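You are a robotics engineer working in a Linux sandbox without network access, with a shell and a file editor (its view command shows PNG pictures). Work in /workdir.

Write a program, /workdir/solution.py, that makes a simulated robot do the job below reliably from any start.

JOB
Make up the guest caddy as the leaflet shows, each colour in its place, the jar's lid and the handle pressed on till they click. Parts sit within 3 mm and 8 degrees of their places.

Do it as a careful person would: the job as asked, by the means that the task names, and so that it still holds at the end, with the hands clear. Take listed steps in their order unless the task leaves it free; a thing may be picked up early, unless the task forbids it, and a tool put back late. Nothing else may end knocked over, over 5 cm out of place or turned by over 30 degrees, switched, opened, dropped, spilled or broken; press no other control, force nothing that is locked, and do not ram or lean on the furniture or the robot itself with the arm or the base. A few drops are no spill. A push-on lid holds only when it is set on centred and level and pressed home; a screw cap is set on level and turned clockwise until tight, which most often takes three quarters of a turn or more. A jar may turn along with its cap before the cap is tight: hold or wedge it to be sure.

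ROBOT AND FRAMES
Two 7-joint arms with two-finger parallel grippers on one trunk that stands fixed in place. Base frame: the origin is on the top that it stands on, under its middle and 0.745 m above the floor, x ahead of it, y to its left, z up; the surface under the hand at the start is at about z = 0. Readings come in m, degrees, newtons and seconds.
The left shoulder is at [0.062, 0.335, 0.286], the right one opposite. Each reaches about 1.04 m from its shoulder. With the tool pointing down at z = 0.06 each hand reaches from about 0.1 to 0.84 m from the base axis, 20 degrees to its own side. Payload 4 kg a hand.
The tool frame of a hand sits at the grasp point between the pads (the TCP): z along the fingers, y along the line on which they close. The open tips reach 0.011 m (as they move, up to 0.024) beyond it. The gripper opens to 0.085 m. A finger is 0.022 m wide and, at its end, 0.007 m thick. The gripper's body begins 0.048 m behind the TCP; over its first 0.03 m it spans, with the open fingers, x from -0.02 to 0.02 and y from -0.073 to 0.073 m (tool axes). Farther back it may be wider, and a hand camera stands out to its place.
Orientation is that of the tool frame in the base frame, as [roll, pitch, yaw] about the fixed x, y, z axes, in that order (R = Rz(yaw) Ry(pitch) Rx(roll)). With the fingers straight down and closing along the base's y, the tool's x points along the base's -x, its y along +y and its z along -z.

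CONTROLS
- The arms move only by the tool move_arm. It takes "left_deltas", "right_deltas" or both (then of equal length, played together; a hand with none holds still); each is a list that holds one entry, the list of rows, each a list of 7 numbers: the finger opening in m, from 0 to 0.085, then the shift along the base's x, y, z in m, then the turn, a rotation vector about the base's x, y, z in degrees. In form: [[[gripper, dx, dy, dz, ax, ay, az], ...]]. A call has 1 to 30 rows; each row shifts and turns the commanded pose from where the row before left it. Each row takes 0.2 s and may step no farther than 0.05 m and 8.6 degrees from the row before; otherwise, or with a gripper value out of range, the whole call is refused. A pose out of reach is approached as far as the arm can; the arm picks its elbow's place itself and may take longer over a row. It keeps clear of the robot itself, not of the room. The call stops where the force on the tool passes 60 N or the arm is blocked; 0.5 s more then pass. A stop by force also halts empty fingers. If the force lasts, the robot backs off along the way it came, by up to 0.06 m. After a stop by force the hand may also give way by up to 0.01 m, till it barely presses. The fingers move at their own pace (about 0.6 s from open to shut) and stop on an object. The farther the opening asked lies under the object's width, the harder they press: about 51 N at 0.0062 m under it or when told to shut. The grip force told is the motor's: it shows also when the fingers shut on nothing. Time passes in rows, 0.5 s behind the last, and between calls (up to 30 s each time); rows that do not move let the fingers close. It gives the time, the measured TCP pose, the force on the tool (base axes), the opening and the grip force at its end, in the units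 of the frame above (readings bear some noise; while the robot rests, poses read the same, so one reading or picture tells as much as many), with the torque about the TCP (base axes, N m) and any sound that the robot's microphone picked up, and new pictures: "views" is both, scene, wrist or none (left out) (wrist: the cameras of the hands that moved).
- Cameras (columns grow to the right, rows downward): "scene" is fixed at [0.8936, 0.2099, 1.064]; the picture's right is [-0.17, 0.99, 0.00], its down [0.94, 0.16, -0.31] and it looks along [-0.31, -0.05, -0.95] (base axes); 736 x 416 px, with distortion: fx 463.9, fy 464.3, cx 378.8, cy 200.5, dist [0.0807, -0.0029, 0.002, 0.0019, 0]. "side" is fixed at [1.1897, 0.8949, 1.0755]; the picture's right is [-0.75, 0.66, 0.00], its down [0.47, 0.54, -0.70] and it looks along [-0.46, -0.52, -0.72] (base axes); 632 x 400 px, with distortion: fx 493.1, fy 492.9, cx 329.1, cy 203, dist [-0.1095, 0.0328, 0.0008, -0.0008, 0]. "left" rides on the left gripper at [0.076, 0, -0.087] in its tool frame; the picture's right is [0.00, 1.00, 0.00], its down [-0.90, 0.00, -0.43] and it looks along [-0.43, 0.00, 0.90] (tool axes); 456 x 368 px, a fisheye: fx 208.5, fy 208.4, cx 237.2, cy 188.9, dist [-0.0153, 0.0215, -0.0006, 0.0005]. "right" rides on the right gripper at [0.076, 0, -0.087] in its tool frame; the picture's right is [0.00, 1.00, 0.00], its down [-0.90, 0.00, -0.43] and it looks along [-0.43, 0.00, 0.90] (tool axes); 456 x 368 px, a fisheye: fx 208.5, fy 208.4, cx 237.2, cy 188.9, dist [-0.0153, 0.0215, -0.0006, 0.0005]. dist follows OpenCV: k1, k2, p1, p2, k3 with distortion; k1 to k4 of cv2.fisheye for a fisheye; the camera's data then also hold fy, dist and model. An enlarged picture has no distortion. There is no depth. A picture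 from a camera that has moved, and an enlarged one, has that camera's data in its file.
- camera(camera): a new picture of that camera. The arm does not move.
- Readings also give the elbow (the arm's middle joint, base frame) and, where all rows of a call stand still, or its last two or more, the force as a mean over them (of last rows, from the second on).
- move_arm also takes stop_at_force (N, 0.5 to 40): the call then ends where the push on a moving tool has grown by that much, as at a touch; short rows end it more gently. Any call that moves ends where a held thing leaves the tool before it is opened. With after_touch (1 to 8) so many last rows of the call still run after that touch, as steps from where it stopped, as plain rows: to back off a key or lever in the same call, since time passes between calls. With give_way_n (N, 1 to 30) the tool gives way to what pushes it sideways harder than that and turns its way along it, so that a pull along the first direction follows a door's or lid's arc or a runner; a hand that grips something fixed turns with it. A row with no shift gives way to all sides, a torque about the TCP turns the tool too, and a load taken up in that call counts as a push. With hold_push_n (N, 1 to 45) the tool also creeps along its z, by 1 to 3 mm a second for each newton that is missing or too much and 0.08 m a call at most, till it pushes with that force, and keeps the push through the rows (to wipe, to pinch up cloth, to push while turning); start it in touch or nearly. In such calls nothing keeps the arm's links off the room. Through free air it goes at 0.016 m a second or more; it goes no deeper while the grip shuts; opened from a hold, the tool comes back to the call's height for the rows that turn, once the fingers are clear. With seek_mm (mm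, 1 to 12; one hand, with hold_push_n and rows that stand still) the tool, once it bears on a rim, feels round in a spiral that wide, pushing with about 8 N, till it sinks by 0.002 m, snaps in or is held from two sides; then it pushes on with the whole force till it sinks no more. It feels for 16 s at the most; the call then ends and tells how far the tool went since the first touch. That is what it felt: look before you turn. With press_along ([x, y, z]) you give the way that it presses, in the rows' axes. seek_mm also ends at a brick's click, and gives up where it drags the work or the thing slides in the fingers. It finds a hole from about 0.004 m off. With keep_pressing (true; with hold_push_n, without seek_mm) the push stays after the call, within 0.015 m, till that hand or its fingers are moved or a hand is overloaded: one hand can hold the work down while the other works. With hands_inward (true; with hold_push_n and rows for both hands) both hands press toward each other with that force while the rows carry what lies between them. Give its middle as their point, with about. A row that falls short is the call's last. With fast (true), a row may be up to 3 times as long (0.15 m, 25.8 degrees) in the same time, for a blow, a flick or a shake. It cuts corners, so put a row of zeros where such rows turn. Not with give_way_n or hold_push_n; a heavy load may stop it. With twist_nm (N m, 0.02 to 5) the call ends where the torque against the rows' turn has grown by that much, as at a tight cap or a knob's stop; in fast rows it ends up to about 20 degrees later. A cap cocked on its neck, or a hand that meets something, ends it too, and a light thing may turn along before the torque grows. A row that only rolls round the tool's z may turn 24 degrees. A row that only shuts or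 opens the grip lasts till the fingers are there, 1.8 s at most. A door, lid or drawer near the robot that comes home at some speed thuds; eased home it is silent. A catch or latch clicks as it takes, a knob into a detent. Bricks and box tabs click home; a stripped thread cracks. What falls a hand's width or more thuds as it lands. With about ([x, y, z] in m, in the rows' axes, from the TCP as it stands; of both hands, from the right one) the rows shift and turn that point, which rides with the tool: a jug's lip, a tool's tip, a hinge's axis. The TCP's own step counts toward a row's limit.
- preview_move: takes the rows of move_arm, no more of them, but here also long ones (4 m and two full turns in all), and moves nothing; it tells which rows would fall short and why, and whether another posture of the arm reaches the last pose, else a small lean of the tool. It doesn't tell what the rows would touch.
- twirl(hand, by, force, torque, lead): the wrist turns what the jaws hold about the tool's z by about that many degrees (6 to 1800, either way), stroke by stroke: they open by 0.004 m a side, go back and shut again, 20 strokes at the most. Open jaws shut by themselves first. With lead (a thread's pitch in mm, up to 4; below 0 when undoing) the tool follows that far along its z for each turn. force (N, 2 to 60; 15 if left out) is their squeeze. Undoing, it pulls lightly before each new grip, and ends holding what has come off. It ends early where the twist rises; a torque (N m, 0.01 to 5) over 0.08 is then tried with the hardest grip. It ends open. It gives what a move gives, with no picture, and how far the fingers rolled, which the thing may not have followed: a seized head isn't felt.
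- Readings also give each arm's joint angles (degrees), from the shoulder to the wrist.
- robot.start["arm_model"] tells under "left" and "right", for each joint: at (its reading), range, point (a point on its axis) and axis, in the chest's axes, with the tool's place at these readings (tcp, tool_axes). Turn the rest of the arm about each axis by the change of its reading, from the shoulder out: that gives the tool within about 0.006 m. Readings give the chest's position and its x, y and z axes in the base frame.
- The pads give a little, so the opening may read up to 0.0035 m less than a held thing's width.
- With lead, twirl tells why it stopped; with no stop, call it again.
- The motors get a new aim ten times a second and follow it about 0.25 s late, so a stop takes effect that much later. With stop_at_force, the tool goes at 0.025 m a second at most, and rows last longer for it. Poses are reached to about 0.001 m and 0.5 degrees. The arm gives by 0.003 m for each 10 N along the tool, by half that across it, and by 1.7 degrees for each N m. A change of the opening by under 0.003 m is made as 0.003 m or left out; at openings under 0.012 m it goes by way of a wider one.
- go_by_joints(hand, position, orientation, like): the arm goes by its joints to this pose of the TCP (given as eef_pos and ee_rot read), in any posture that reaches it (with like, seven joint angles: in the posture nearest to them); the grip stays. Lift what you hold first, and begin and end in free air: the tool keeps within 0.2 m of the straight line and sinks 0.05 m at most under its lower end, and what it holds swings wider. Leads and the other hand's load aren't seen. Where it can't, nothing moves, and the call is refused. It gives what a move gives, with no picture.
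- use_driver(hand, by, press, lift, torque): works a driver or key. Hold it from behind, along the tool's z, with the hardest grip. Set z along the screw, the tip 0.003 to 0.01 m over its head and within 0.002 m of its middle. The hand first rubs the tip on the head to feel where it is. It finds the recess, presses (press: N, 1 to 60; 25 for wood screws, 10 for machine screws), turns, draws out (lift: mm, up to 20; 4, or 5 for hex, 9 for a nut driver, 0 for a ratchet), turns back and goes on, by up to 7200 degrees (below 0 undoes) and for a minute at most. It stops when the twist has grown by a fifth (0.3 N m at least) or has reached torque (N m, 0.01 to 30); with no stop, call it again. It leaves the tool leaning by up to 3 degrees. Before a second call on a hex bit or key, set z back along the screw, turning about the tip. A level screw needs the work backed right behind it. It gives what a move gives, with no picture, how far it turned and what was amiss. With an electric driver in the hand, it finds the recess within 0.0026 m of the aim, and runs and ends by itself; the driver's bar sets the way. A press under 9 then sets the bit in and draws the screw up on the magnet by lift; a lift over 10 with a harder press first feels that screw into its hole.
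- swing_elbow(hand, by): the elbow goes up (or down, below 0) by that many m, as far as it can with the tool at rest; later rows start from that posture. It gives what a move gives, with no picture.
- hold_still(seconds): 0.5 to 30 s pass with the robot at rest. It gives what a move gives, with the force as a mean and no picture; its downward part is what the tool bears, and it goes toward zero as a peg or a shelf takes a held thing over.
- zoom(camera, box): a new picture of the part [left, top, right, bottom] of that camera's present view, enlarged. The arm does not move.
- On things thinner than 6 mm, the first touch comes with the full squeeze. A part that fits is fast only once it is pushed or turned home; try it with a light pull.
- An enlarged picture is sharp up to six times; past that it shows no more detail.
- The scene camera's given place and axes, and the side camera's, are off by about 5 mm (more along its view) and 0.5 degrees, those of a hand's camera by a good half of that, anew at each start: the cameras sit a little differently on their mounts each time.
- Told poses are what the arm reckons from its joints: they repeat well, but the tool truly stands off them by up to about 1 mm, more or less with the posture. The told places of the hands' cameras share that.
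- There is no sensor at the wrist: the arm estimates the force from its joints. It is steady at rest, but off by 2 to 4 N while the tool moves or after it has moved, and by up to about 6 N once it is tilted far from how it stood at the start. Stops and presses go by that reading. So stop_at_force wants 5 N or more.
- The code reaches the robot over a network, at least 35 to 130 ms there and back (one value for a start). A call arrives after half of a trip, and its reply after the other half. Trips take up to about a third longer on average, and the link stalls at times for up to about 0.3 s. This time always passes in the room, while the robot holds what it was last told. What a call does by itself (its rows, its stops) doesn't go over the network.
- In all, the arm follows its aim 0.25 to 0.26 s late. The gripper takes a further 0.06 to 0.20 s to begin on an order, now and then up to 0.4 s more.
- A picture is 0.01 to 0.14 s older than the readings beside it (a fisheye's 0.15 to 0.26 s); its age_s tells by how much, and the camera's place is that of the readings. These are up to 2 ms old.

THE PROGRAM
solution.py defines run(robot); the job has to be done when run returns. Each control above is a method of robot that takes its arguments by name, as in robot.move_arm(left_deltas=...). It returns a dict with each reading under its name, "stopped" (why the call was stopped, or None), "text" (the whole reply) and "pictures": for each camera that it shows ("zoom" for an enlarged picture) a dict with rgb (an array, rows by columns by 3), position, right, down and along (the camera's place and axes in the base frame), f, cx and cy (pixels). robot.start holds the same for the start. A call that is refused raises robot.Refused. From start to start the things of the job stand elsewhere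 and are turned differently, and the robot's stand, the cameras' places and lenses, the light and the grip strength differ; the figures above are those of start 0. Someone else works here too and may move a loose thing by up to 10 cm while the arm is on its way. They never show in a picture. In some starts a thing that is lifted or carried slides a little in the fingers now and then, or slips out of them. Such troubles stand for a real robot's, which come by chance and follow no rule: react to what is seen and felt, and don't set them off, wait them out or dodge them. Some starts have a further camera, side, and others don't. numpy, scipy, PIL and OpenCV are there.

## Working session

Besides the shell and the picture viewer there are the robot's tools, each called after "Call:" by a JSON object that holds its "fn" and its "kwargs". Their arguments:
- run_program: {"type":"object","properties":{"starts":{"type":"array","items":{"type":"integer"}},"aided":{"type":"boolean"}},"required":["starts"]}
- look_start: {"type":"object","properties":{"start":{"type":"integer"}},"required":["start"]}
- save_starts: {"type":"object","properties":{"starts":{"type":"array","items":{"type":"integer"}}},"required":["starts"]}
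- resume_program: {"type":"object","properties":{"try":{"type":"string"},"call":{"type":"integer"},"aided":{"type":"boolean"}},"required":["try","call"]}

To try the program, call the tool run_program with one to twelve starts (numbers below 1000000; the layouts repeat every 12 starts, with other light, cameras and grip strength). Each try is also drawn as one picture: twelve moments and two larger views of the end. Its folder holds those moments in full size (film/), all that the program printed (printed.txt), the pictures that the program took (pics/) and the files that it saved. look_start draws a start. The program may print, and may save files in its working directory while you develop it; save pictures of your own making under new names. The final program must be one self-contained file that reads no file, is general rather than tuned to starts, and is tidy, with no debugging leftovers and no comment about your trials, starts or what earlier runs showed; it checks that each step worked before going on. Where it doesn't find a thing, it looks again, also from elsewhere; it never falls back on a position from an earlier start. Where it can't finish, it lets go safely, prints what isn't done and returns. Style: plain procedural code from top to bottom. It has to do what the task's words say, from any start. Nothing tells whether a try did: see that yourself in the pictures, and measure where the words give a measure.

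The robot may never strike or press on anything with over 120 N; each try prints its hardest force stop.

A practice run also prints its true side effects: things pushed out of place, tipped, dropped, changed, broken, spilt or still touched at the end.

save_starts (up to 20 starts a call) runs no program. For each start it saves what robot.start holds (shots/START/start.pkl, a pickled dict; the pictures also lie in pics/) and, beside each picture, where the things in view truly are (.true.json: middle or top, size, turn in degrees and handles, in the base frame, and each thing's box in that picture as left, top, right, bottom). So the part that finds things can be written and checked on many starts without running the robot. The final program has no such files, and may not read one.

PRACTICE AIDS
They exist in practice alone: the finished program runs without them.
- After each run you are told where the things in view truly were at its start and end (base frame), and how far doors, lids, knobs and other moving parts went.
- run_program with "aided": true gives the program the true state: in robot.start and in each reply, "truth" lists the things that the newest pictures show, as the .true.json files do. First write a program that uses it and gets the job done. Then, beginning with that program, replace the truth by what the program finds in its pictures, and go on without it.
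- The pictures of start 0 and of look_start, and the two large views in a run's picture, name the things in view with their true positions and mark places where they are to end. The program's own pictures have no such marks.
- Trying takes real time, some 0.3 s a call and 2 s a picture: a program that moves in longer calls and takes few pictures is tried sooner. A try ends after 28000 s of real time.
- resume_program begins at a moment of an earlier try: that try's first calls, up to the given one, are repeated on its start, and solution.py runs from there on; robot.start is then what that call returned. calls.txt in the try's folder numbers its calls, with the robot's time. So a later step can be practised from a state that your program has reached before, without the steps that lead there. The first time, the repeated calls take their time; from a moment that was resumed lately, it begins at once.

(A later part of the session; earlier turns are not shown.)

```bash
cd /workdir; cat src/25_find.py src/45_look.py
```

```text
# ---------------------------------------------------------------- finding things

def spot_tray(view):
    """The tray's rough pose from a far view: a wooden oblong on the mat, the long divider before it."""
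    cell = 0.005
    x, y = np.meshgrid(np.arange(0.1, 1.0, cell), np.arange(-0.7, 0.7, cell), indexing="ij")
    ground = np.stack([x, y, np.full_like(x, MAT_Z + 0.02)], -1)
    colour = np.log(pixels_at(view, view.soft, ground))
    wood = np.clip(2 * colour[..., 0] - colour[..., 1] - colour[..., 2], -0.1, 0.55)
    wood[~in_sight(view, ground.reshape(-1, 3)).reshape(x.shape)] = 0.2
    u, v = np.meshgrid(*[np.arange(-40, 41) * cell] * 2, indexing="ij")
    best = (-np.inf, None)
    for yaw in range(0, 360, 3):
        a, b = np.moveaxis(carry(frame(yaw=-yaw), np.stack([u, v, 0 * u], -1))[..., :2], -1, 0)
        inside = (np.abs(a) < 0.074) & (np.abs(b) < 0.131)
        border = (np.abs(a) < 0.105) & (np.abs(b) < 0.16) & ~inside
        front, back = [(np.abs(a - s * 0.123) < 0.008) & (np.abs(b) < 0.12) for s in (1, -1)]
        pattern = inside / inside.sum() - border / border.sum() + 0.3 * (front / front.sum() - back / back.sum())
        score = cv2.filter2D(wood, -1, pattern.astype(np.float32))
        at = np.unravel_index(score.argmax(), score.shape)
        if score[at] > best[0]:
            best = (score[at], frame(x[at], y[at], MAT_Z, yaw))
    return best[1], best[0]


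# Colours as logarithms against the mat's: red over green, blue over green, brightness.
PAINTS = {
    "pine": (0.22, -0.25, 0.42), "bamboo": (0.33, -0.41, 0.3), "brown": (0.34, -0.12, -0.25),
    "slate": (0.06, 0.1, -0.3), "white": (0.09, 0.05, 0.7), "lavender": (0.24, 0.32, 0.7),
    "green": (-0.38, -0.34, 0.03), "yellow": (0.22, -0.7, 0.3), "blue": (-0.29, 0.46, 0.08),
    "pink": (0.5, 0.21, 0.42), "teal": (-0.52, 0.03, -0.05), "red": (0.92, -0.07, -0.15),
    "orange": (0.48, -0.56, 0.3), "speckled": (0.09, 0.04, 0.33),
}
GREY = np.array([0.08, 0.05])

# The piece of a model that carries its colour, where that is not the first one.
PAINTED = {"brush": rod((0, 0, 84), 4.2, 58), "soap": block((0, 0, 11), (19, 30, 9)),
           "bottle": rod((0, 0, 42), 12.5, 40), "jar": rod((0, 0, 55), 22, 2)}

ROUND = ("bottle", "jar", "lid")

# Marks from which a fit counts as a sighting, and as beyond doubt.
SEEN, SURE = 0.6, 0.82

# The ways in which a part can rest; the first is upright.
ATTITUDES = {"box": [np.eye(4), turned(0, 90), turned(1, 90)],
             **dict.fromkeys(("bottle", "brush", "jar"), [np.eye(4), turned(0, 90)]),
             **dict.fromkeys(("long divider", "short divider", "handle"), [np.eye(4), turned(1, 90)]),
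             **dict.fromkeys(("lid", "soap"), [np.eye(4)])}
TABLE = (-0.26, -0.5), (0.19, 0.5)


def tints(soft):
    level = 2 * np.log(soft)
    return np.stack([level[..., 0] - level[..., 1], level[..., 2] - level[..., 1], level.mean(-1)], -1)


def note_mat_colour(view):
    points = carry(state.tray, [(x, y, 0) for x in (-0.1, -0.088, 0.088, 0.1) for y in np.linspace(-0.11, 0.11, 12)])
    points = points[in_sight(view, points, [(SHAPES["tray"], state.tray)])]
    if len(points):
        state.mat_tints.setdefault(view.camera, []).extend(tints(pixels_at(view, view.soft, points[None]))[0])


def paint_match(soft, mat, colour):
    """How like that colour the picture's values are, from 0 to 1. Paint may look paler, most of all where it glares."""
    paint, tint = np.array(PAINTS[colour]), tints(soft) - mat
    hue, chroma = paint[:2] - GREY, tint[..., :2] - GREY
    vivid = np.hypot(*hue)
    if vivid < 0.1:
        return np.exp(-0.5 * (((tint - paint) / (0.065, 0.065, 0.4)) ** 2).sum(-1))
    glare = np.clip((soft.max(-1) - 232) / 10, 0, 1)
    share, across = chroma @ hue / vivid ** 2, chroma @ (-hue[1], hue[0]) / vivid
    pale = (share - 1) / (0.25 + 0.03 / vivid + 0.25 * glare * (share < 1))
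    miss = pale ** 2 + (across / (0.05 + 0.08 * vivid + 0.06 * glare)) ** 2 + ((tint[..., 2] - paint[2]) / (0.4 + 0.2 * vivid)) ** 2
    return np.exp(-0.5 * miss) * np.clip(share / 0.15 - 0.8, 0, 1)


def likeness(view, points, colour):
    """How like that colour the view is at the points."""
    alike = paint_match(pixels_at(view, view.soft, points), np.median(state.mat_tints[view.camera], 0), colour)
    if colour == "speckled":
        nearby = [pixels_at(view, view.soft, points + step)[..., 1] for step in CORNERS * (1.5 * MM, 1.5 * MM, 0.5 * MM)]
        alike *= np.minimum(np.std(nearby, 0) / 4, 1)
    return alike


def colour_match(part, pose, views, cover=()):
    middle, half = extent(PAINTED.get(part.kind, SHAPES[part.kind][0]))
    points = carry(pose, middle + np.random.default_rng(0).uniform(-0.7, 0.7, (150, 3)) * half)
    cover = [*cover, (SHAPES["brush"][2:], pose)] if part.kind == "brush" else cover
    found = np.concatenate([likeness(view, points[None], part.colour)[0][in_sight(view, points, cover)]
                            for view in views])
    return found.mean() if len(found) > 20 else 0.0


def ground_under(point):
    x, y, _ = carry(inverse(state.tray), point)
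    if abs(x) < 0.065 and abs(y) < 0.122:
        return MAT_Z + (FLOOR - 1) * MM
    return MAT_Z if -0.143 < x < 0.154 and abs(y) < 0.409 else 0.0


def lowest(shape, pose):
    """The height of a model's lowest point."""
    up, lows = np.abs(pose[2, :3]), []
    for piece in filter(extent, shape):
        middle, half = extent(piece)
        drops = up * half
        if piece[0] in ("rod", "drum"):
            drops = drops[piece[4]], np.linalg.norm(np.delete(drops, piece[4]))
        lows.append(carry(pose, middle)[2] - sum(drops))
    return min(lows)


def lying(kind, attitude):
    """The pose of a model that rests in that attitude on the plane z = 0, its middle over the origin."""
    shape = SHAPES[kind]
    return frame(*-carry(attitude, bounds(shape)[0])[:2], -lowest(shape, attitude)) @ attitude


def seen_from_above(part, views, grid, heights, top):
    """Maps over the grid: how much of each column has the part's colour, and the edges at height top.

    An edge is a complex number: its strength, and twice the direction across it.
    """
    size = grid.shape[:2]
    column, edges, seen = np.zeros(size), np.zeros(size, complex), np.full(size, 0.01)
    for view in views:
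        layer = grid + (0, 0, top)
        coarse = layer[::4, ::4]
        sight = in_sight(view, coarse.reshape(-1, 3)).reshape(coarse.shape[:2]).astype(float)
        if sight.any():
            sight = cv2.resize(sight, size[::-1], interpolation=cv2.INTER_NEAREST)
            dx, dy = np.gradient(pixels_at(view, view.soft, layer), axis=(0, 1))
            slope = ((dx + 1j * dy) ** 2).sum(2)
            edges += sight * slope / (np.abs(slope) + 40)
            column += sight * np.mean([likeness(view, layer + (0, 0, z - top), part.colour) for z in heights], 0)
            seen += sight
    return [image.astype(np.float32) for image in (column / seen, edges.real / seen, edges.imag / seen)]


def spot(part, views, low, high, attitude, count):
    """The likeliest poses of a part in that attitude, scored by its colour and the outline of its top.

    low and high are the corners of the patch to search, in the tray's frame.
    """
    cell, shape = 0.002, SHAPES[part.kind]
    piece = PAINTED.get(part.kind, shape[0])
    rest = lying(part.kind, attitude)
    middle, half = carry(rest, extent(piece)[0]), np.abs(rest[:3, :3]) @ extent(piece)[1]
    rest = frame(*-middle[:2]) @ rest
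    round_top = piece[0] != "box" and abs(rest[2, piece[4]]) > 0.9
    rim, along = outline(shape, carry(inverse(rest), (0, 0, 9)), cell)
    rim, along = carry(rest, rim), along @ rest[:3, :3].T
    top = rim[np.abs(along[:, 2]) < 0.5, 2].max() if part.kind != "handle" else middle[2]
    keep = (np.abs(along[:, 2]) < 0.5) & (np.abs(rim[:, 2] - top) < 0.004)
    rim, along = rim[keep], along[keep]
    size = int((max(np.hypot(*half[:2]), np.hypot(*rim[:, :2].T).max()) + 0.01) / cell)
    x, y = np.meshgrid(*[np.arange(a - half.max(), b + half.max(), cell) for a, b in zip(low, high)], indexing="ij")
    grid = carry(state.tray, np.stack([x, y, 0 * x - MAT_Z], -1))
    ground = MAT_Z if np.allclose(attitude, np.eye(4)) else MAT_Z / 2
    column, *edges = seen_from_above(part, views, grid, ground + middle[2] + half[2] * np.array([-0.7, 0, 0.8]),
                                     ground + top)
    offsets = np.stack(np.meshgrid(*[np.arange(-size, size + 1) * cell] * 2, 0, indexing="ij"), -1)[:, :, 0]
    yaws = [0] if round_top else np.arange(0, 360, 2.5 if size > 30 else 6)
    yaws = yaws if part.kind in ("bottle", "brush") else yaws[:(len(yaws) + 1) // 2]
    score, best_yaw = np.zeros(x.shape, np.float32), np.zeros(x.shape)
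    for yaw in yaws:
        local = np.abs(carry(frame(yaw=-yaw), offsets)[..., :2])
        outside = np.linalg.norm(local, axis=2) - half[0] if round_top else (local - half[:2]).max(2)
        inside, border = [cv2.filter2D(column, -1, np.float32(mask / mask.sum()))
                          for mask in (outside < 0, (outside > 0.001) & (outside < 0.008))]
        pattern = np.zeros(outside.shape, np.complex64)
        cells = np.rint(carry(frame(yaw=yaw), rim)[:, :2] / cell + size).astype(int)
        np.add.at(pattern, tuple(cells.T), -((along[:, 0] + 1j * along[:, 1]) * np.exp(1j * yaw * DEG)) ** 2 / len(rim))
        outline_match = cv2.filter2D(edges[0], -1, pattern.real) + cv2.filter2D(edges[1], -1, pattern.imag)
        now = np.sqrt(np.maximum(inside, 0)) * (outline_match + 0.5 * (inside - border))
        best_yaw[now > score], score = yaw, np.maximum(score, now)
    for other, pose in standing_models(part):
        local = carry(frame(*-bounds(other)[0]) @ inverse(pose), grid + (0, 0, MAT_Z + 0.01))
        score[(np.abs(local) < bounds(other)[1] + 0.004).all(2)] = 0
    found = []
    while len(found) < count and score.max() > 0.05:
        at = np.unravel_index(score.argmax(), score.shape)
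        place = frame(x[at], y[at], ground_under(grid[at]) - MAT_Z, best_yaw[at])
        found.append((state.tray @ place @ rest, score[at]))
        score[np.hypot(x - x[at], y - y[at]) < max(0.02, 0.7 * half[:2].max())] = 0
    return found


def models_near(pose, without):
    return [model for model in standing_models(without) if np.linalg.norm(model[1][:2, 3] - pose[:2, 3]) < 0.2]


def bristle_match(part, pose, views):
    """How well the views show the coloured head and the white bristles where that pose has them."""
    head, bristles = SHAPES["brush"][1:]
    spread, match = np.random.default_rng(0).uniform(-0.8, 0.8, (80, 3)), 0.0
    for view in views:
        for piece, other, own in ((head, bristles, 1), (bristles, head, -1)):
            points = carry(pose, piece[1] + spread * piece[2])
            points = points[in_sight(view, points, [([other], pose)])]
            if len(points) > 5:
                match += own * likeness(view, points[None], part.colour).mean()
                match -= own * likeness(view, points[None], "white").mean()
    return match


def judge(part, pose, views, doubt):
    """Fits a part to the views from a rough pose. Returns a mark from 0 to 1 and the pose."""
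    shape, cover, doubt = SHAPES[part.kind], models_near(pose, part), np.array(doubt, float)
    if part.kind in ROUND and tilt_of(pose) < 20:
        doubt[5] = 0
    pose, support = fit(shape, pose, views, doubt, cover=cover)
    if part.kind == "brush":
        spin = max(range(0, 360, 20), key=lambda spin: bristle_match(part, pose @ frame(yaw=spin), views))
        if 30 < spin < 330:
            pose = pose @ frame(yaw=spin)
            pose, support = fit(shape, pose, views, (3, 3, 3, 1, 1, 25), pose @ frame(z=0.07), cover)
    sunk = min(map(ground_under, box_round(shape, pose, 0))) - lowest(shape, pose)
    if sunk > 0.6 * MM:
        pose, support = fit(shape, raised(pose, sunk), views, np.minimum(doubt, (3, 3, 0, 0, 0, 2)), cover=cover)
    return support * min(1, colour_match(part, pose, views, cover) / 0.19), pose


def best_of(findings):
    return max(findings, key=lambda finding: finding[0], default=(0.0, None))


def examine(part, pose, camera, *doubts):
    """Measures a part in an enlarged picture, with the wider doubts if need be. Returns a mark and the pose."""
    view, best = look_at(camera, box_round(SHAPES[part.kind], pose, 0.014)), (0.0, pose)
    for doubt in doubts:
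        if best[0] < SURE:
            found = judge(part, pose, [view], doubt)
            best = found if found[0] > best[0] + 0.08 else best
    return best


def search(part, views, low, high, attitudes=None):
    """Looks for a part in a patch, first upright, then tipped over. Returns a mark and the likeliest pose.

    Each likely pose is tested in an enlarged picture from the camera of the last view.
    """
    best = (0.0, None)
    for attitude in attitudes or ATTITUDES.get(part.kind, ATTITUDES["box"]):
        for rough, score in spot(part, views, low, high, attitude, 4):
            mark, pose = judge(part, rough, views, (6, 6, 3, 0, 0, 6))
            if mark > 0.45:
                mark, pose = examine(part, pose, views[-1].camera, (4, 4, 4, 2, 2, 25 if part.kind == "brush" else 4))
                note('    search', part.name, score, mark, step_between(np.eye(4), inverse(state.tray) @ pose) / (MM, MM, MM, 1, 1, 1))
            best = best_of([best, (mark + min(score, 0.5) / 4 - 0.1, pose)])
            if best[0] > SURE:
                return best
    return best


def inside(shape, pose, points):
    """Which of the points lie within a model's solid pieces."""
    local, within = carry(inverse(pose), points), np.zeros(len(points), bool)
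    for piece in filter(extent, shape):
        away = np.abs(local - extent(piece)[0]) / extent(piece)[1]
        slim = np.linalg.norm(np.delete(away, piece[4], 1), axis=1) < 1 if piece[0] in ("rod", "drum") else True
        within |= (away < 1).all(1) & slim
    return within


def mould(part, views, point):
    """Rough poses of a part that lies any way near a point: those in which it fills the space that has its colour."""
    shape, cell, chance = SHAPES[part.kind], 0.004, np.random.default_rng(0)
    middle, half = bounds(shape)
    low = np.r_[point[:2] - 0.07 - half.max(), -2 * cell]
    size = (np.array([2 * (point[0] - low[0])] * 2 + [0.17]) / cell).astype(int)
    cells = low + cell * np.indices(size).reshape(3, -1).T
    cover = models_near(frame(*point), part)
    sights = [in_sight(view, cells, cover) for view in views]
    colours = [likeness(view, cells.reshape(size[0], -1, 3), part.colour).ravel() for view in views]
    space = ((np.array(sights) * colours).sum(0) + 0.05) / (np.sum(sights, 0) + 0.5)
    solid = np.any([inside(*model, cells) for model in cover if model[1] is not (part.host and part.host.pose)], 0)
    space[solid | (cells[:, 2] < ground_under(point) - 0.009)] = -0.2

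    cloud = middle + chance.uniform(-1, 1, (30000, 3)) * (half + 0.009)
    filled = inside(shape, np.eye(4), cloud)
    gap = cKDTree(cloud[filled]).query(cloud)[0]
    probes = np.vstack([cloud[filled][:90], cloud[(gap > 0.005) & (gap < 0.009)][:60]]) - middle
    weights = np.r_[np.full(90, 1 / 90), np.full(60, -0.7 / 60)]

    def fill(places, turns):
        where = (np.einsum("nij,pj->npi", turns.as_matrix(), probes) + places[:, None] - low) / cell
        return map_coordinates(space.reshape(size), np.moveaxis(where, 2, 0), order=1) @ weights

    odds = np.maximum(space, 0) ** 4
    places, turns = cells[chance.choice(len(cells), 20000, p=odds / odds.sum())], Rotation.random(20000, 0)
    order = np.argsort(-fill(places, turns))[:60]
    for spread in 0.85 ** np.arange(16):
        jolt = chance.normal(0, spread, (60, 50, 6)) * chance.uniform(0, 1, (60, 50, 6)) * np.repeat([0.015, 0.5], 3)
        jolt[:, 0] = 0
        jolt, order = jolt.reshape(-1, 6), np.repeat(order, 50)
        places, turns = places[order] + jolt[:, :3], turns[order] * Rotation.from_rotvec(jolt[:, 3:] * half.min() ** 0.5 / np.roll(half, 1) ** 0.25 / np.roll(half, 2) ** 0.25)
        scores = fill(places, turns)
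        order = scores.reshape(60, 50).argmax(1) + 50 * np.arange(60)
    poses = []
    for k in order[np.argsort(-scores[order])]:
        pose = twist(np.r_[places[k], turns[k].as_rotvec()]) @ frame(*-middle)
        corners = box_round(shape, pose, 0)
        if all(cKDTree(box_round(shape, other, 0)).query(corners)[0].max() > 0.016 for other in poses):
            poses.append(pose)
    return poses[:5]


def far_views(low, high):
    """Enlarged pictures of a patch from the scene camera."""
    edges = np.linspace(low[1], high[1], int((high[1] - low[1]) / 0.4) + 2)
    return [look_at("scene", carry(state.tray, [(x, y, z) for x in (low[0], high[0]) for y in (a - 0.03, b + 0.03)
                                                for z in (0, 0.12)])) for a, b in zip(edges, edges[1:])]


# ---------------------------------------------------------------- keeping track of the parts

def look_closely(part, *doubts):
    """Measures a part with the working hand's camera. Returns whether it is about where it was thought."""
    mark, pose = examine(part, part.pose, state.working, *doubts)
    part.pose, part.sure = (pose, True) if mark > SEEN else (part.pose, False)
    return part.sure


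def view_from_above(point, radius, turn, ahead):
    """Takes the working hand over a point and gives its camera's view of what lies round it."""
    hand = state.working
    state.opening[hand] = OPEN
    travel(hand, viewing_pose(hand, point, 0.12 + 0.7 * radius, turn, ahead))
    pause(hand)
    return look_at(hand, np.r_[point[:2], 0.04] + CORNERS * (radius, radius, 0.02))


def look_round(part, point):
    """Searches for the part near a point: from above, and unless it plainly stands there, from three sides.

    Returns a mark and the likeliest pose.
    """
    distance = {hand: np.linalg.norm(point - SHOULDER[hand]) - 0.15 * (hand == state.working) for hand in HANDS}
    use(min(HANDS, key=distance.get))
    hand, middle = state.working, carry(inverse(state.tray), point)[:2]
    turn = np.clip(wrist_turn(hand, tool_pose(hand)), -320, -40)
    view = view_from_above(point, 0.13, turn, 0.045)
    guesses = [pose for pose in (part.stand, goal_of(part)) if pose is not None]
    best = best_of(examine(part, pose, hand, (4, 4, 4, 3, 3, 20 if part.kind == "brush" else 4))
                   for pose in guesses if np.linalg.norm(pose[:2, 3] - point[:2]) < 0.05)
    if best[0] < SURE:
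        best = best_of([best, search(part, [view], middle - 0.13, middle + 0.13)])
    if best[0] > SURE and tilt_of(best[1]) < 10:
        return best
    shape, findings = SHAPES[part.kind], []
    centre = frame(*bounds(shape)[0])
    point = point if best[0] < SEEN or np.linalg.norm((best[1] @ centre)[:2, 3] - point[:2]) < 0.04 else ((best[1] @ centre)[:3, 3] + point) / 2
    turns = sorted((-60, -180, -300), reverse=turn > -180)
    views = [view_from_above(point, 0.06 + bounds(shape)[1].max(), turn, -0.015) for turn in turns]
    dump('round', part, views, point, best)
    for rough in mould(part, views, point) + ([best[1]] if best[0] > 0.4 else []):
        mark, pose = judge(part, rough, views, (7, 7, 9, 12, 12, 12))
        flips = [pose @ centre @ turned(axis, 180) @ inverse(centre) for axis in range(3) if mark > 0.45]
        findings += [judge(part, flip, views, (3, 3, 3, 4, 4, 4)) for flip in [pose] + flips]
    return best_of((mark + 0.02 * pose[2, 2], pose) for mark, pose in findings)


def find_again(part):
    """Looks for a part that is not where it was: nearby first, then all over, from one camera after another."""
    mark, pose = (0.0, None) if part.pose is None else look_round(part, middle_of(part))
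    if mark < 0.7:
        use(None)
        far_mark, far_pose = search(part, far_views(*TABLE), *TABLE)
        if far_mark > SURE and tilt_of(far_pose) < 10:
            mark, pose = far_mark, far_pose
        elif far_mark > 0.45:
            mark, pose = best_of([(mark, pose), look_round(part, carry(far_pose, bounds(SHAPES[part.kind])[0]))])
    for x, y in ((x, y) for y in (0.36, 0.18, 0, -0.18, -0.36) for x in (-0.09, 0.08)):
        if mark < SEEN:
            mark, pose = look_round(part, carry(state.tray, (x, y, 0)))
    part.pose, part.sure = pose if mark > SEEN else None, True
    note('find_again', part.name, mark, part.pose is not None and step_between(np.eye(4), inverse(state.tray) @ part.pose) / (MM, MM, MM, 1, 1, 1))


def notice_moves(without):
    """Follows up the loose parts that someone has moved. Returns whether there were any."""
    hand, moved = state.working, False
    cameras = [far_views(*TABLE), [look(hand)]]
    for part in state.parts:
        if part is without or part.done or part.pose is None or part.stand is not None:
            continue
        corners = box_round(SHAPES[part.kind], part.pose, -0.004)
        seeing = [views for views in cameras if np.any([in_sight(view, corners) for view in views], 0).mean() > 0.7]
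        if not seeing or any(judge(part, part.pose, views, (4, 4, 2, 0, 0, 3))[0] > 0.7 for views in seeing):
            continue
        middle = carry(inverse(state.tray), middle_of(part))[:2]
        mark, pose = best_of(search(part, views, middle - 0.12, middle + 0.12, [np.eye(4)]) for views in cameras)
        note('  doubted', part.name, mark, pose is not None and step_between(part.pose, pose) / (MM, MM, MM, 1, 1, 1))
        if mark > 0.72 and np.abs(box_round(SHAPES[part.kind], pose, 0).mean(0) - corners.mean(0)).max() > 0.005:
            part.pose, moved = pose, True
    return moved


def measure_in_hand(part):
    """Measures how the part sits between the pads, where it may have slid or swung. Returns by how many degrees."""
    hand, shape = part.hand, SHAPES[part.kind]
    tool = tool_pose(hand)
    pivot, cover, before = tool @ frame(z=tip_of(part.width) - 0.009), models_near(tool, part), tool @ part.in_hand
    view = look_at(hand, box_round(shape, before, 0.012))
    pose, support = fit(shape, before, [view], (3, 2, 3, 1.8, 3, 1.5), pivot, cover)
    if support < 0.88:
        slid = fit(shape, before, [view], (3, 2, 20, 1.8, 6, 1.5), pivot, cover)
        pose, support = slid if slid[1] > support + 0.08 else (pose, support)
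    if support < 0.7:
        view = look_at(hand, pivot[:3, 3] + CORNERS * bounds(shape)[1].max() * 1.3)
        for swing in (0, -22, 22, -45, 45, -68, 68, -90, 90):
            swung = fit(shape, pivot @ turned(1, swing) @ inverse(pivot) @ before, [view], (8, 2, 20, 2, 14, 2), pivot, cover)
            pose, support = swung if swung[1] > support + 0.08 else (pose, support)
    if support > SEEN:
        part.in_hand = inverse(tool) @ pose
    return np.linalg.norm(turn_between(before, tool @ part.in_hand))


def measure_host(part):
    """Measures the tray, or the part that takes this one, with the camera of the hand that brings it."""
    hand, host = part.hand, part.host
    shape, pose = (SHAPES[host.kind], host.pose) if host else (SHAPES["tray"], state.tray)
    cover = [model for model in standing_models(host) if model[0] is not shape or host]
    cover.append((SHAPES[part.kind], tool_pose(hand) @ part.in_hand))
    view = look_at(hand, box_round(shape, pose, 0.004))
    pose, support = fit(shape, pose, [view], (3.5, 3.5, 1.5, 0.3, 0.3, 1.5 if host else 0.7), cover=cover)
    if support > SEEN and host:
        host.pose = pose
    elif support > SEEN:
        state.tray = pose


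def in_place(part, proud=2.0, aside=2.6):
    """Whether the part was seen at its place, standing at most so many mm too high and to the side."""
    if part.pose is None or part.hand or not part.sure:
        return False
    middle = frame(*bounds(SHAPES[part.kind])[0])
    misses = [step_between(goal_of(part) @ turn @ middle, part.pose @ middle) for turn in symmetries(part.kind)]
    return any(np.abs(miss[:2]).max() < aside * MM and -3 * MM < miss[2] < proud * MM
               and np.linalg.norm(miss[3:]) < (9 if part.kind in ROUND else 6) for miss in misses)
```

```bash
cd /workdir; cat src/30_motion.py
```

```text
# ---------------------------------------------------------------- moving

SLIDE = 0.016


def tool_pose(hand):
    pose = np.eye(4)
    pose[:3, :3] = Rotation.from_euler("xyz", state.now[hand + "_ee_rot"], degrees=True).as_matrix()
    pose[:3, 3] = state.now[hand + "_eef_pos"]
    return pose


def other_hand(hand):
    return HANDS[hand == "left"]


def width_of(hand):
    return float(np.clip(state.now[hand + "_width"], 0, OPEN))


def step_between(start, end):
    return np.r_[end[:3, 3] - start[:3, 3], turn_between(start, end)]


def stepped(pose, step):
    """The pose shifted by step[:3] and turned in its place by step[3:] (degrees), in base axes."""
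    pose = pose.copy()
    pose[:3, :3] = Rotation.from_rotvec(step[3:], degrees=True).as_matrix() @ pose[:3, :3]
    pose[:3, 3] += step[:3]
    return pose


def send(hand, steps, **options):
    """One call of the arm, with the opening that the hand was last given. Returns why it stopped."""
    rows = [[float(state.opening[hand]), *map(float, step)] for step in steps]
    ask("move_arm", **{hand + "_deltas": [rows]}, views="none", **options)
    return state.now["stopped"]


def wrist_of(pose):
    return carry(pose, (0, 0, -HAND_LENGTH))


def high_elbow(hand, pose):
    """The highest place that the elbow can have with the tool at that pose."""
    axis = wrist_of(pose) - SHOULDER[hand]
    length = np.linalg.norm(axis)
    axis, along = axis / length, (UPPER_ARM ** 2 - FOREARM ** 2 + length ** 2) / (2 * length)
    up = UP - axis[2] * axis
    return SHOULDER[hand] + along * axis + np.sqrt(max(UPPER_ARM ** 2 - along ** 2, 0)) * up / np.linalg.norm(up)


def lift_elbow(hand):
    """Swings the elbow back up when it has sagged to the side, where the arm could brush the leaflet."""
    elbow, axis = state.now[hand + "_elbow"] - SHOULDER[hand], wrist_of(tool_pose(hand)) - SHOULDER[hand]
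    axis /= np.linalg.norm(axis)
    out = elbow - (elbow @ axis) * axis
    sag = np.linalg.norm(out) * np.hypot(*axis[:2]) - out[2]
    if sag > 0.012:
        ask("swing_elbow", hand=hand, by=float(sag))


def spaced(poses):
    """The steps from pose to pose, cut to what the arm takes in one row."""
    steps = []
    for step in map(step_between, poses, poses[1:]):
        count = int(max(np.linalg.norm(step[:3]) / 0.035, np.linalg.norm(step[3:]) / 7)) + 1
        steps += [step / count] * count
    return steps


def follow(hand, poses):
    """Moves the tool through free air, straight from pose to pose. Returns why it stopped, if it did."""
    path = list(accumulate(spaced([tool_pose(hand), *poses]), stepped, initial=tool_pose(hand)))
    for leg in np.array_split(path[1:], len(path) // 18 + 1):
        if send(hand, spaced([tool_pose(hand), *leg])):
            return state.now["stopped"]
        lift_elbow(hand)
    return None


def settle(hand, goal, within=0.25):
    """Brings the tool exactly to a pose in free air, to within so many mm.

    The arm skips steps under a millimetre or half a degree, so it goes out and comes back.
    """
    detour = np.array([3 * MM, 3 * MM, 5 * MM, 1.5, 1.5, 1.5])
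    for _ in range(5):
        miss = step_between(tool_pose(hand), goal)
        if np.abs(miss[:3] * (1, 1, 0.5)).max() < within * MM and np.abs(miss[3:]).max() < within / 2:
            return
        path = [tool_pose(hand), stepped(goal, detour), raised(goal, detour[2]), raised(goal, detour[2] / 2), goal, goal]
        if send(hand, spaced(path)):
            return


def creep(hand, shift, force):
    """Goes by that shift, slowly at both ends, or till it meets that force. Returns why it stopped, if it did."""
    depth = np.linalg.norm(shift)
    shares = np.ones(int(np.clip(depth / (2.2 * MM), 1, 26)))
    shares[8:-4] += max(0, depth / (2.2 * MM) - len(shares)) / max(1, len(shares) - 12)
    return send(hand, np.outer(shares / shares.sum(), np.r_[shift, 0, 0, 0]), stop_at_force=force)


def draw(hand, shift):
    """Goes by that shift at an easy pace, as out of a hole."""
    count = int(np.linalg.norm(shift) / 0.008) + 1
    return send(hand, np.tile(np.r_[shift, 0, 0, 0] / count, (count, 1)))


def pause(hand):
    send(hand, np.zeros((2, 6)))


def set_opening(hand, opening):
    state.opening[hand] = float(np.clip(opening, 0, OPEN))
    pause(hand)


def bearing(hand, point):
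    return np.degrees(np.arctan2(*(point[:2] - SHOULDER[hand][:2])[::-1]))


def wrist_turn(hand, pose):
    """The tool's heading from the arm's line, from -360 to 0; the wrist's stop lies at both ends."""
    return (yaw_of(pose) - bearing(hand, wrist_of(pose))) % 360 - 360


def stretch(hand, pose):
    return np.linalg.norm(wrist_of(pose) - SHOULDER[hand])


def reaches(hand, pose):
    """Whether the arm gets there with its elbow up and its wrist's joints clear of their stops."""
    if not 0.3 < stretch(hand, pose) < ARM_REACH:
        return False
    x, y, z = (wrist_of(pose) - high_elbow(hand, pose)) @ pose[:3, :3] / FOREARM
    return -0.38 < z < 0.97 and abs(np.arctan2(y, x)) < 160 * DEG


def leaflet_gap(hand, pose):
    """How near the middle line of the arm comes to the leaflet."""
    joints = carry(inverse(state.tray), [SHOULDER[hand], high_elbow(hand, pose), wrist_of(pose)])
    return LEAFLET.query(np.linspace(joints[:2], joints[1:], 15))[0].min()


def top_points(shape, pose, spacing=3 * MM):
    """Points all over the upward faces of a model."""
    found = []
    for piece in filter(extent, shape):
        middle, half = extent(piece)
        k = np.abs(pose[2, :3]).argmax()
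        spans = [np.linspace(-h, h, int(2 * h / spacing) + 2) for h in half]
        spans[k] = half[k] * np.sign(pose[2, k])
        points = np.stack(np.meshgrid(*spans), -1).reshape(-1, 3)
        if piece[0] in ("rod", "drum") and piece[4] == k:
            flat = np.arange(3) != k
            points[:, flat] *= piece[2] / np.maximum(np.linalg.norm(points[:, flat], axis=1), piece[2])[:, None]
        found.append(middle + points)
    return carry(pose, np.vstack(found))


def frame_points(shape):
    """Points along the edges of the boxes round a model's pieces."""
    boxes = [("box", *extent(piece)) for piece in shape if extent(piece)]
    return outline(boxes, None, 0.012)[0]


def standing_models(without=None):
    """Model and pose of the tray and of every part that has been found and is not in a hand."""
    parts = [p for p in state.parts if p.pose is not None and p is not without and not p.hand]
    return [(SHAPES["tray"], state.tray)] + [(SHAPES[p.kind], p.pose) for p in parts]


def load_of(hand):
    return next((part for part in state.parts if part.hand == hand), None)


def obstacles(without=None):
    """Points on top of all that the working hand has to keep clear of, the other hand with a load included."""
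    models = standing_models(without) + [(STANDS["tray"], state.tray)]
    models += [(STANDS[part.kind], part.stand) for part in state.parts if part.stand is not None]
    for part in state.parts:
        if part.hand not in (None, state.working):
            models.append((gripper_shape(part.width), part.pose @ inverse(part.in_hand)))
            models += [(SHAPES[part.kind], part.pose)] * (part is not without)
    leaflet = [carry(state.tray, LEAFLET.data - (back, 0, 0)) for back in (0, 0.05, 0.1)]
    return np.vstack([top_points(*model) for model in models] + leaflet)


def route(hand, goal, grounds):
    """Poses from here to the goal, high enough for the hand and its load, which may slide, to clear the ground."""
    start, load = tool_pose(hand), load_of(hand)
    body = frame_points(gripper_shape(state.opening[hand]))
    if load:
        carried = carry(load.in_hand, frame_points(SHAPES[load.kind]))
        body = np.vstack([body, carried, carried - SLIDE * start[2, :3]])
    roll = state.now[hand + "_joint angles"][6]
    turn, told_turn = wrist_turn(hand, start), -180 - roll if hand == "left" else roll - 180
    turn += 360 * round((told_turn - turn) / 360)
    spin = bearing(hand, wrist_of(goal)) + wrist_turn(hand, goal) - bearing(hand, wrist_of(start)) - turn
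    rest = step_between(stepped(start, np.r_[0, 0, 0, 0, 0, spin]), goal)
    count = int(max(np.linalg.norm(rest[:2]) / 0.025, abs(spin) / 6, np.linalg.norm(rest[3:]) / 4)) + 2
    poses = [stepped(stepped(stepped(start, np.r_[0, 0, 0, 0, 0, spin]), rest * share),
                     np.r_[0, 0, 0, 0, 0, spin * (share - 1)]) for share in np.linspace(0, 1, count)]
    heights = []
    for pose in poses:
        points = carry(pose, body)
        cells = np.clip((points[:, :2] / 0.005 + 250).astype(int), 0, 499)
        heights.append(pose[2, 3] + (grounds[cells[:, 0], cells[:, 1]] - points[:, 2]).max() + 0.015)
    heights[0], heights[-1] = max(heights[0], start[2, 3]), max(heights[-1], goal[2, 3])
    heights = np.minimum(np.maximum.accumulate(heights), np.maximum.accumulate(heights[::-1])[::-1])
    return [raised(pose, height - pose[2, 3]) for pose, height in zip(poses, heights)] + [goal]


def ground_map():
    """Heights of all that stands on the table, in cells of 5 mm, spread by a safe margin."""
    grounds = np.full((500, 500), state.least_height, np.float32)
    points = obstacles()
    cells = np.clip((points[:, :2] / 0.005 + 250).astype(int), 0, 499)
    np.maximum.at(grounds, tuple(cells.T), points[:, 2])
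    return cv2.dilate(grounds, cv2.getStructuringElement(cv2.MORPH_ELLIPSE, (11, 11)))


def travel(hand, goal):
    """Goes to the goal over all that is in the way, and higher after a stop. Ends early if the load is lost."""
    for extra in (0, 0.04, 0.08):
        stop = follow(hand, route(hand, goal, ground_map() + extra))
        if not stop or "left the tool" in stop:
            return
    raise Stuck("the arm is blocked")


def parking_pose(hand):
    side = np.sign(SHOULDER[hand][1])
    return pointing_down(0.38, side * 0.6, 0.36, side * 40 - 90)


def use(hand):
    """Makes this the working hand and gets the other one out of its way, unless that holds a part out to it."""
    if state.working not in (None, hand) and not load_of(state.working):
        travel(state.working, parking_pose(state.working))
    state.working = hand


def viewing_pose(hand, point, height, turn, ahead=0.03):
    """A pose from which the hand's camera sees the point, with the wrist turned that far."""
    pose = pointing_down(*point[:2], height, bearing(hand, point) + turn)
    pose = pose @ frame(-ahead)
    away = pose[:2, 3] - SHOULDER[hand][:2]
    limit = np.sqrt((ARM_REACH - 0.003) ** 2 - (height + HAND_LENGTH - SHOULDER[hand][2]) ** 2)
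    pose[:2, 3] = SHOULDER[hand][:2] + away * np.clip(np.linalg.norm(away), 0.3, limit) / np.linalg.norm(away)
    return pose


# ---------------------------------------------------------------- truing the cameras on the tray

def true_hand_camera(hand):
    """Finds how the camera sits on the hand, and the tray's place, from looks at four headings."""
    shape = SHAPES["tray"]
    marks = np.array([(x, y, 0.03) for x in (-0.07, 0, 0.07) for y in (-0.13, 0, 0.13)])
    views = []
    for turn, along in ((-45, 0.05), (-135, -0.05), (-225, 0.05), (-315, -0.05)):
        travel(hand, viewing_pose(hand, carry(state.tray, (0, along, 0)), 0.21, turn))
        pause(hand)
        views.append(look_at(hand, box_round(shape, state.tray, 0.012)))
    for doubt in ((14, 14, 6, 1, 1, 2), (4, 4, 3, 0.6, 0.6, 0.8), (2, 2, 2, 0.5, 0.5, 0.5)):
        fits = [(view, *fit(shape, state.tray, [view], doubt)) for view in views]
        sights = [(view, project(view.lens, view.pose, carry(pose, marks))) for view, pose, support in fits if support > 0.6]
        if len(sights) < 3:
            return False

        def misses(guess):
            points = carry(state.tray @ frame(guess[6], guess[7], 0, guess[8]), marks)
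            pixels = [project(view.lens, view.told @ twist(guess[:6]), points) - seen for view, seen in sights]
            return np.r_[np.ravel(pixels), guess[:3] / (5 * MM), guess[3:6] / (0.5 * DEG)]

        guess = least_squares(misses, np.zeros(9), loss="soft_l1", f_scale=0.5).x
        state.mount[hand], state.tray = twist(guess[:6]), state.tray @ frame(guess[6], guess[7], 0, guess[8])
        for view in views:
            view.pose = view.told @ state.mount[hand]
    for view in views:
        note_mat_colour(view)
    return True


def see_tray(camera):
    """The tray's pose as a fixed camera sees it, and how well the model fits."""
    shape = SHAPES["tray"]
    view = look_at(camera, box_round(shape, state.tray, 0.03))
    return (*fit(shape, state.tray, [view], (28, 28, 12, 1, 1, 5)), view)


def true_fixed_camera(camera):
    seen, support, view = see_tray(camera)
    if support > 0.6:
        view.pose = state.tray @ inverse(seen) @ view.pose
        state.mount[camera] = inverse(view.told) @ view.pose
        note_mat_colour(view)
    return support > 0.6
```

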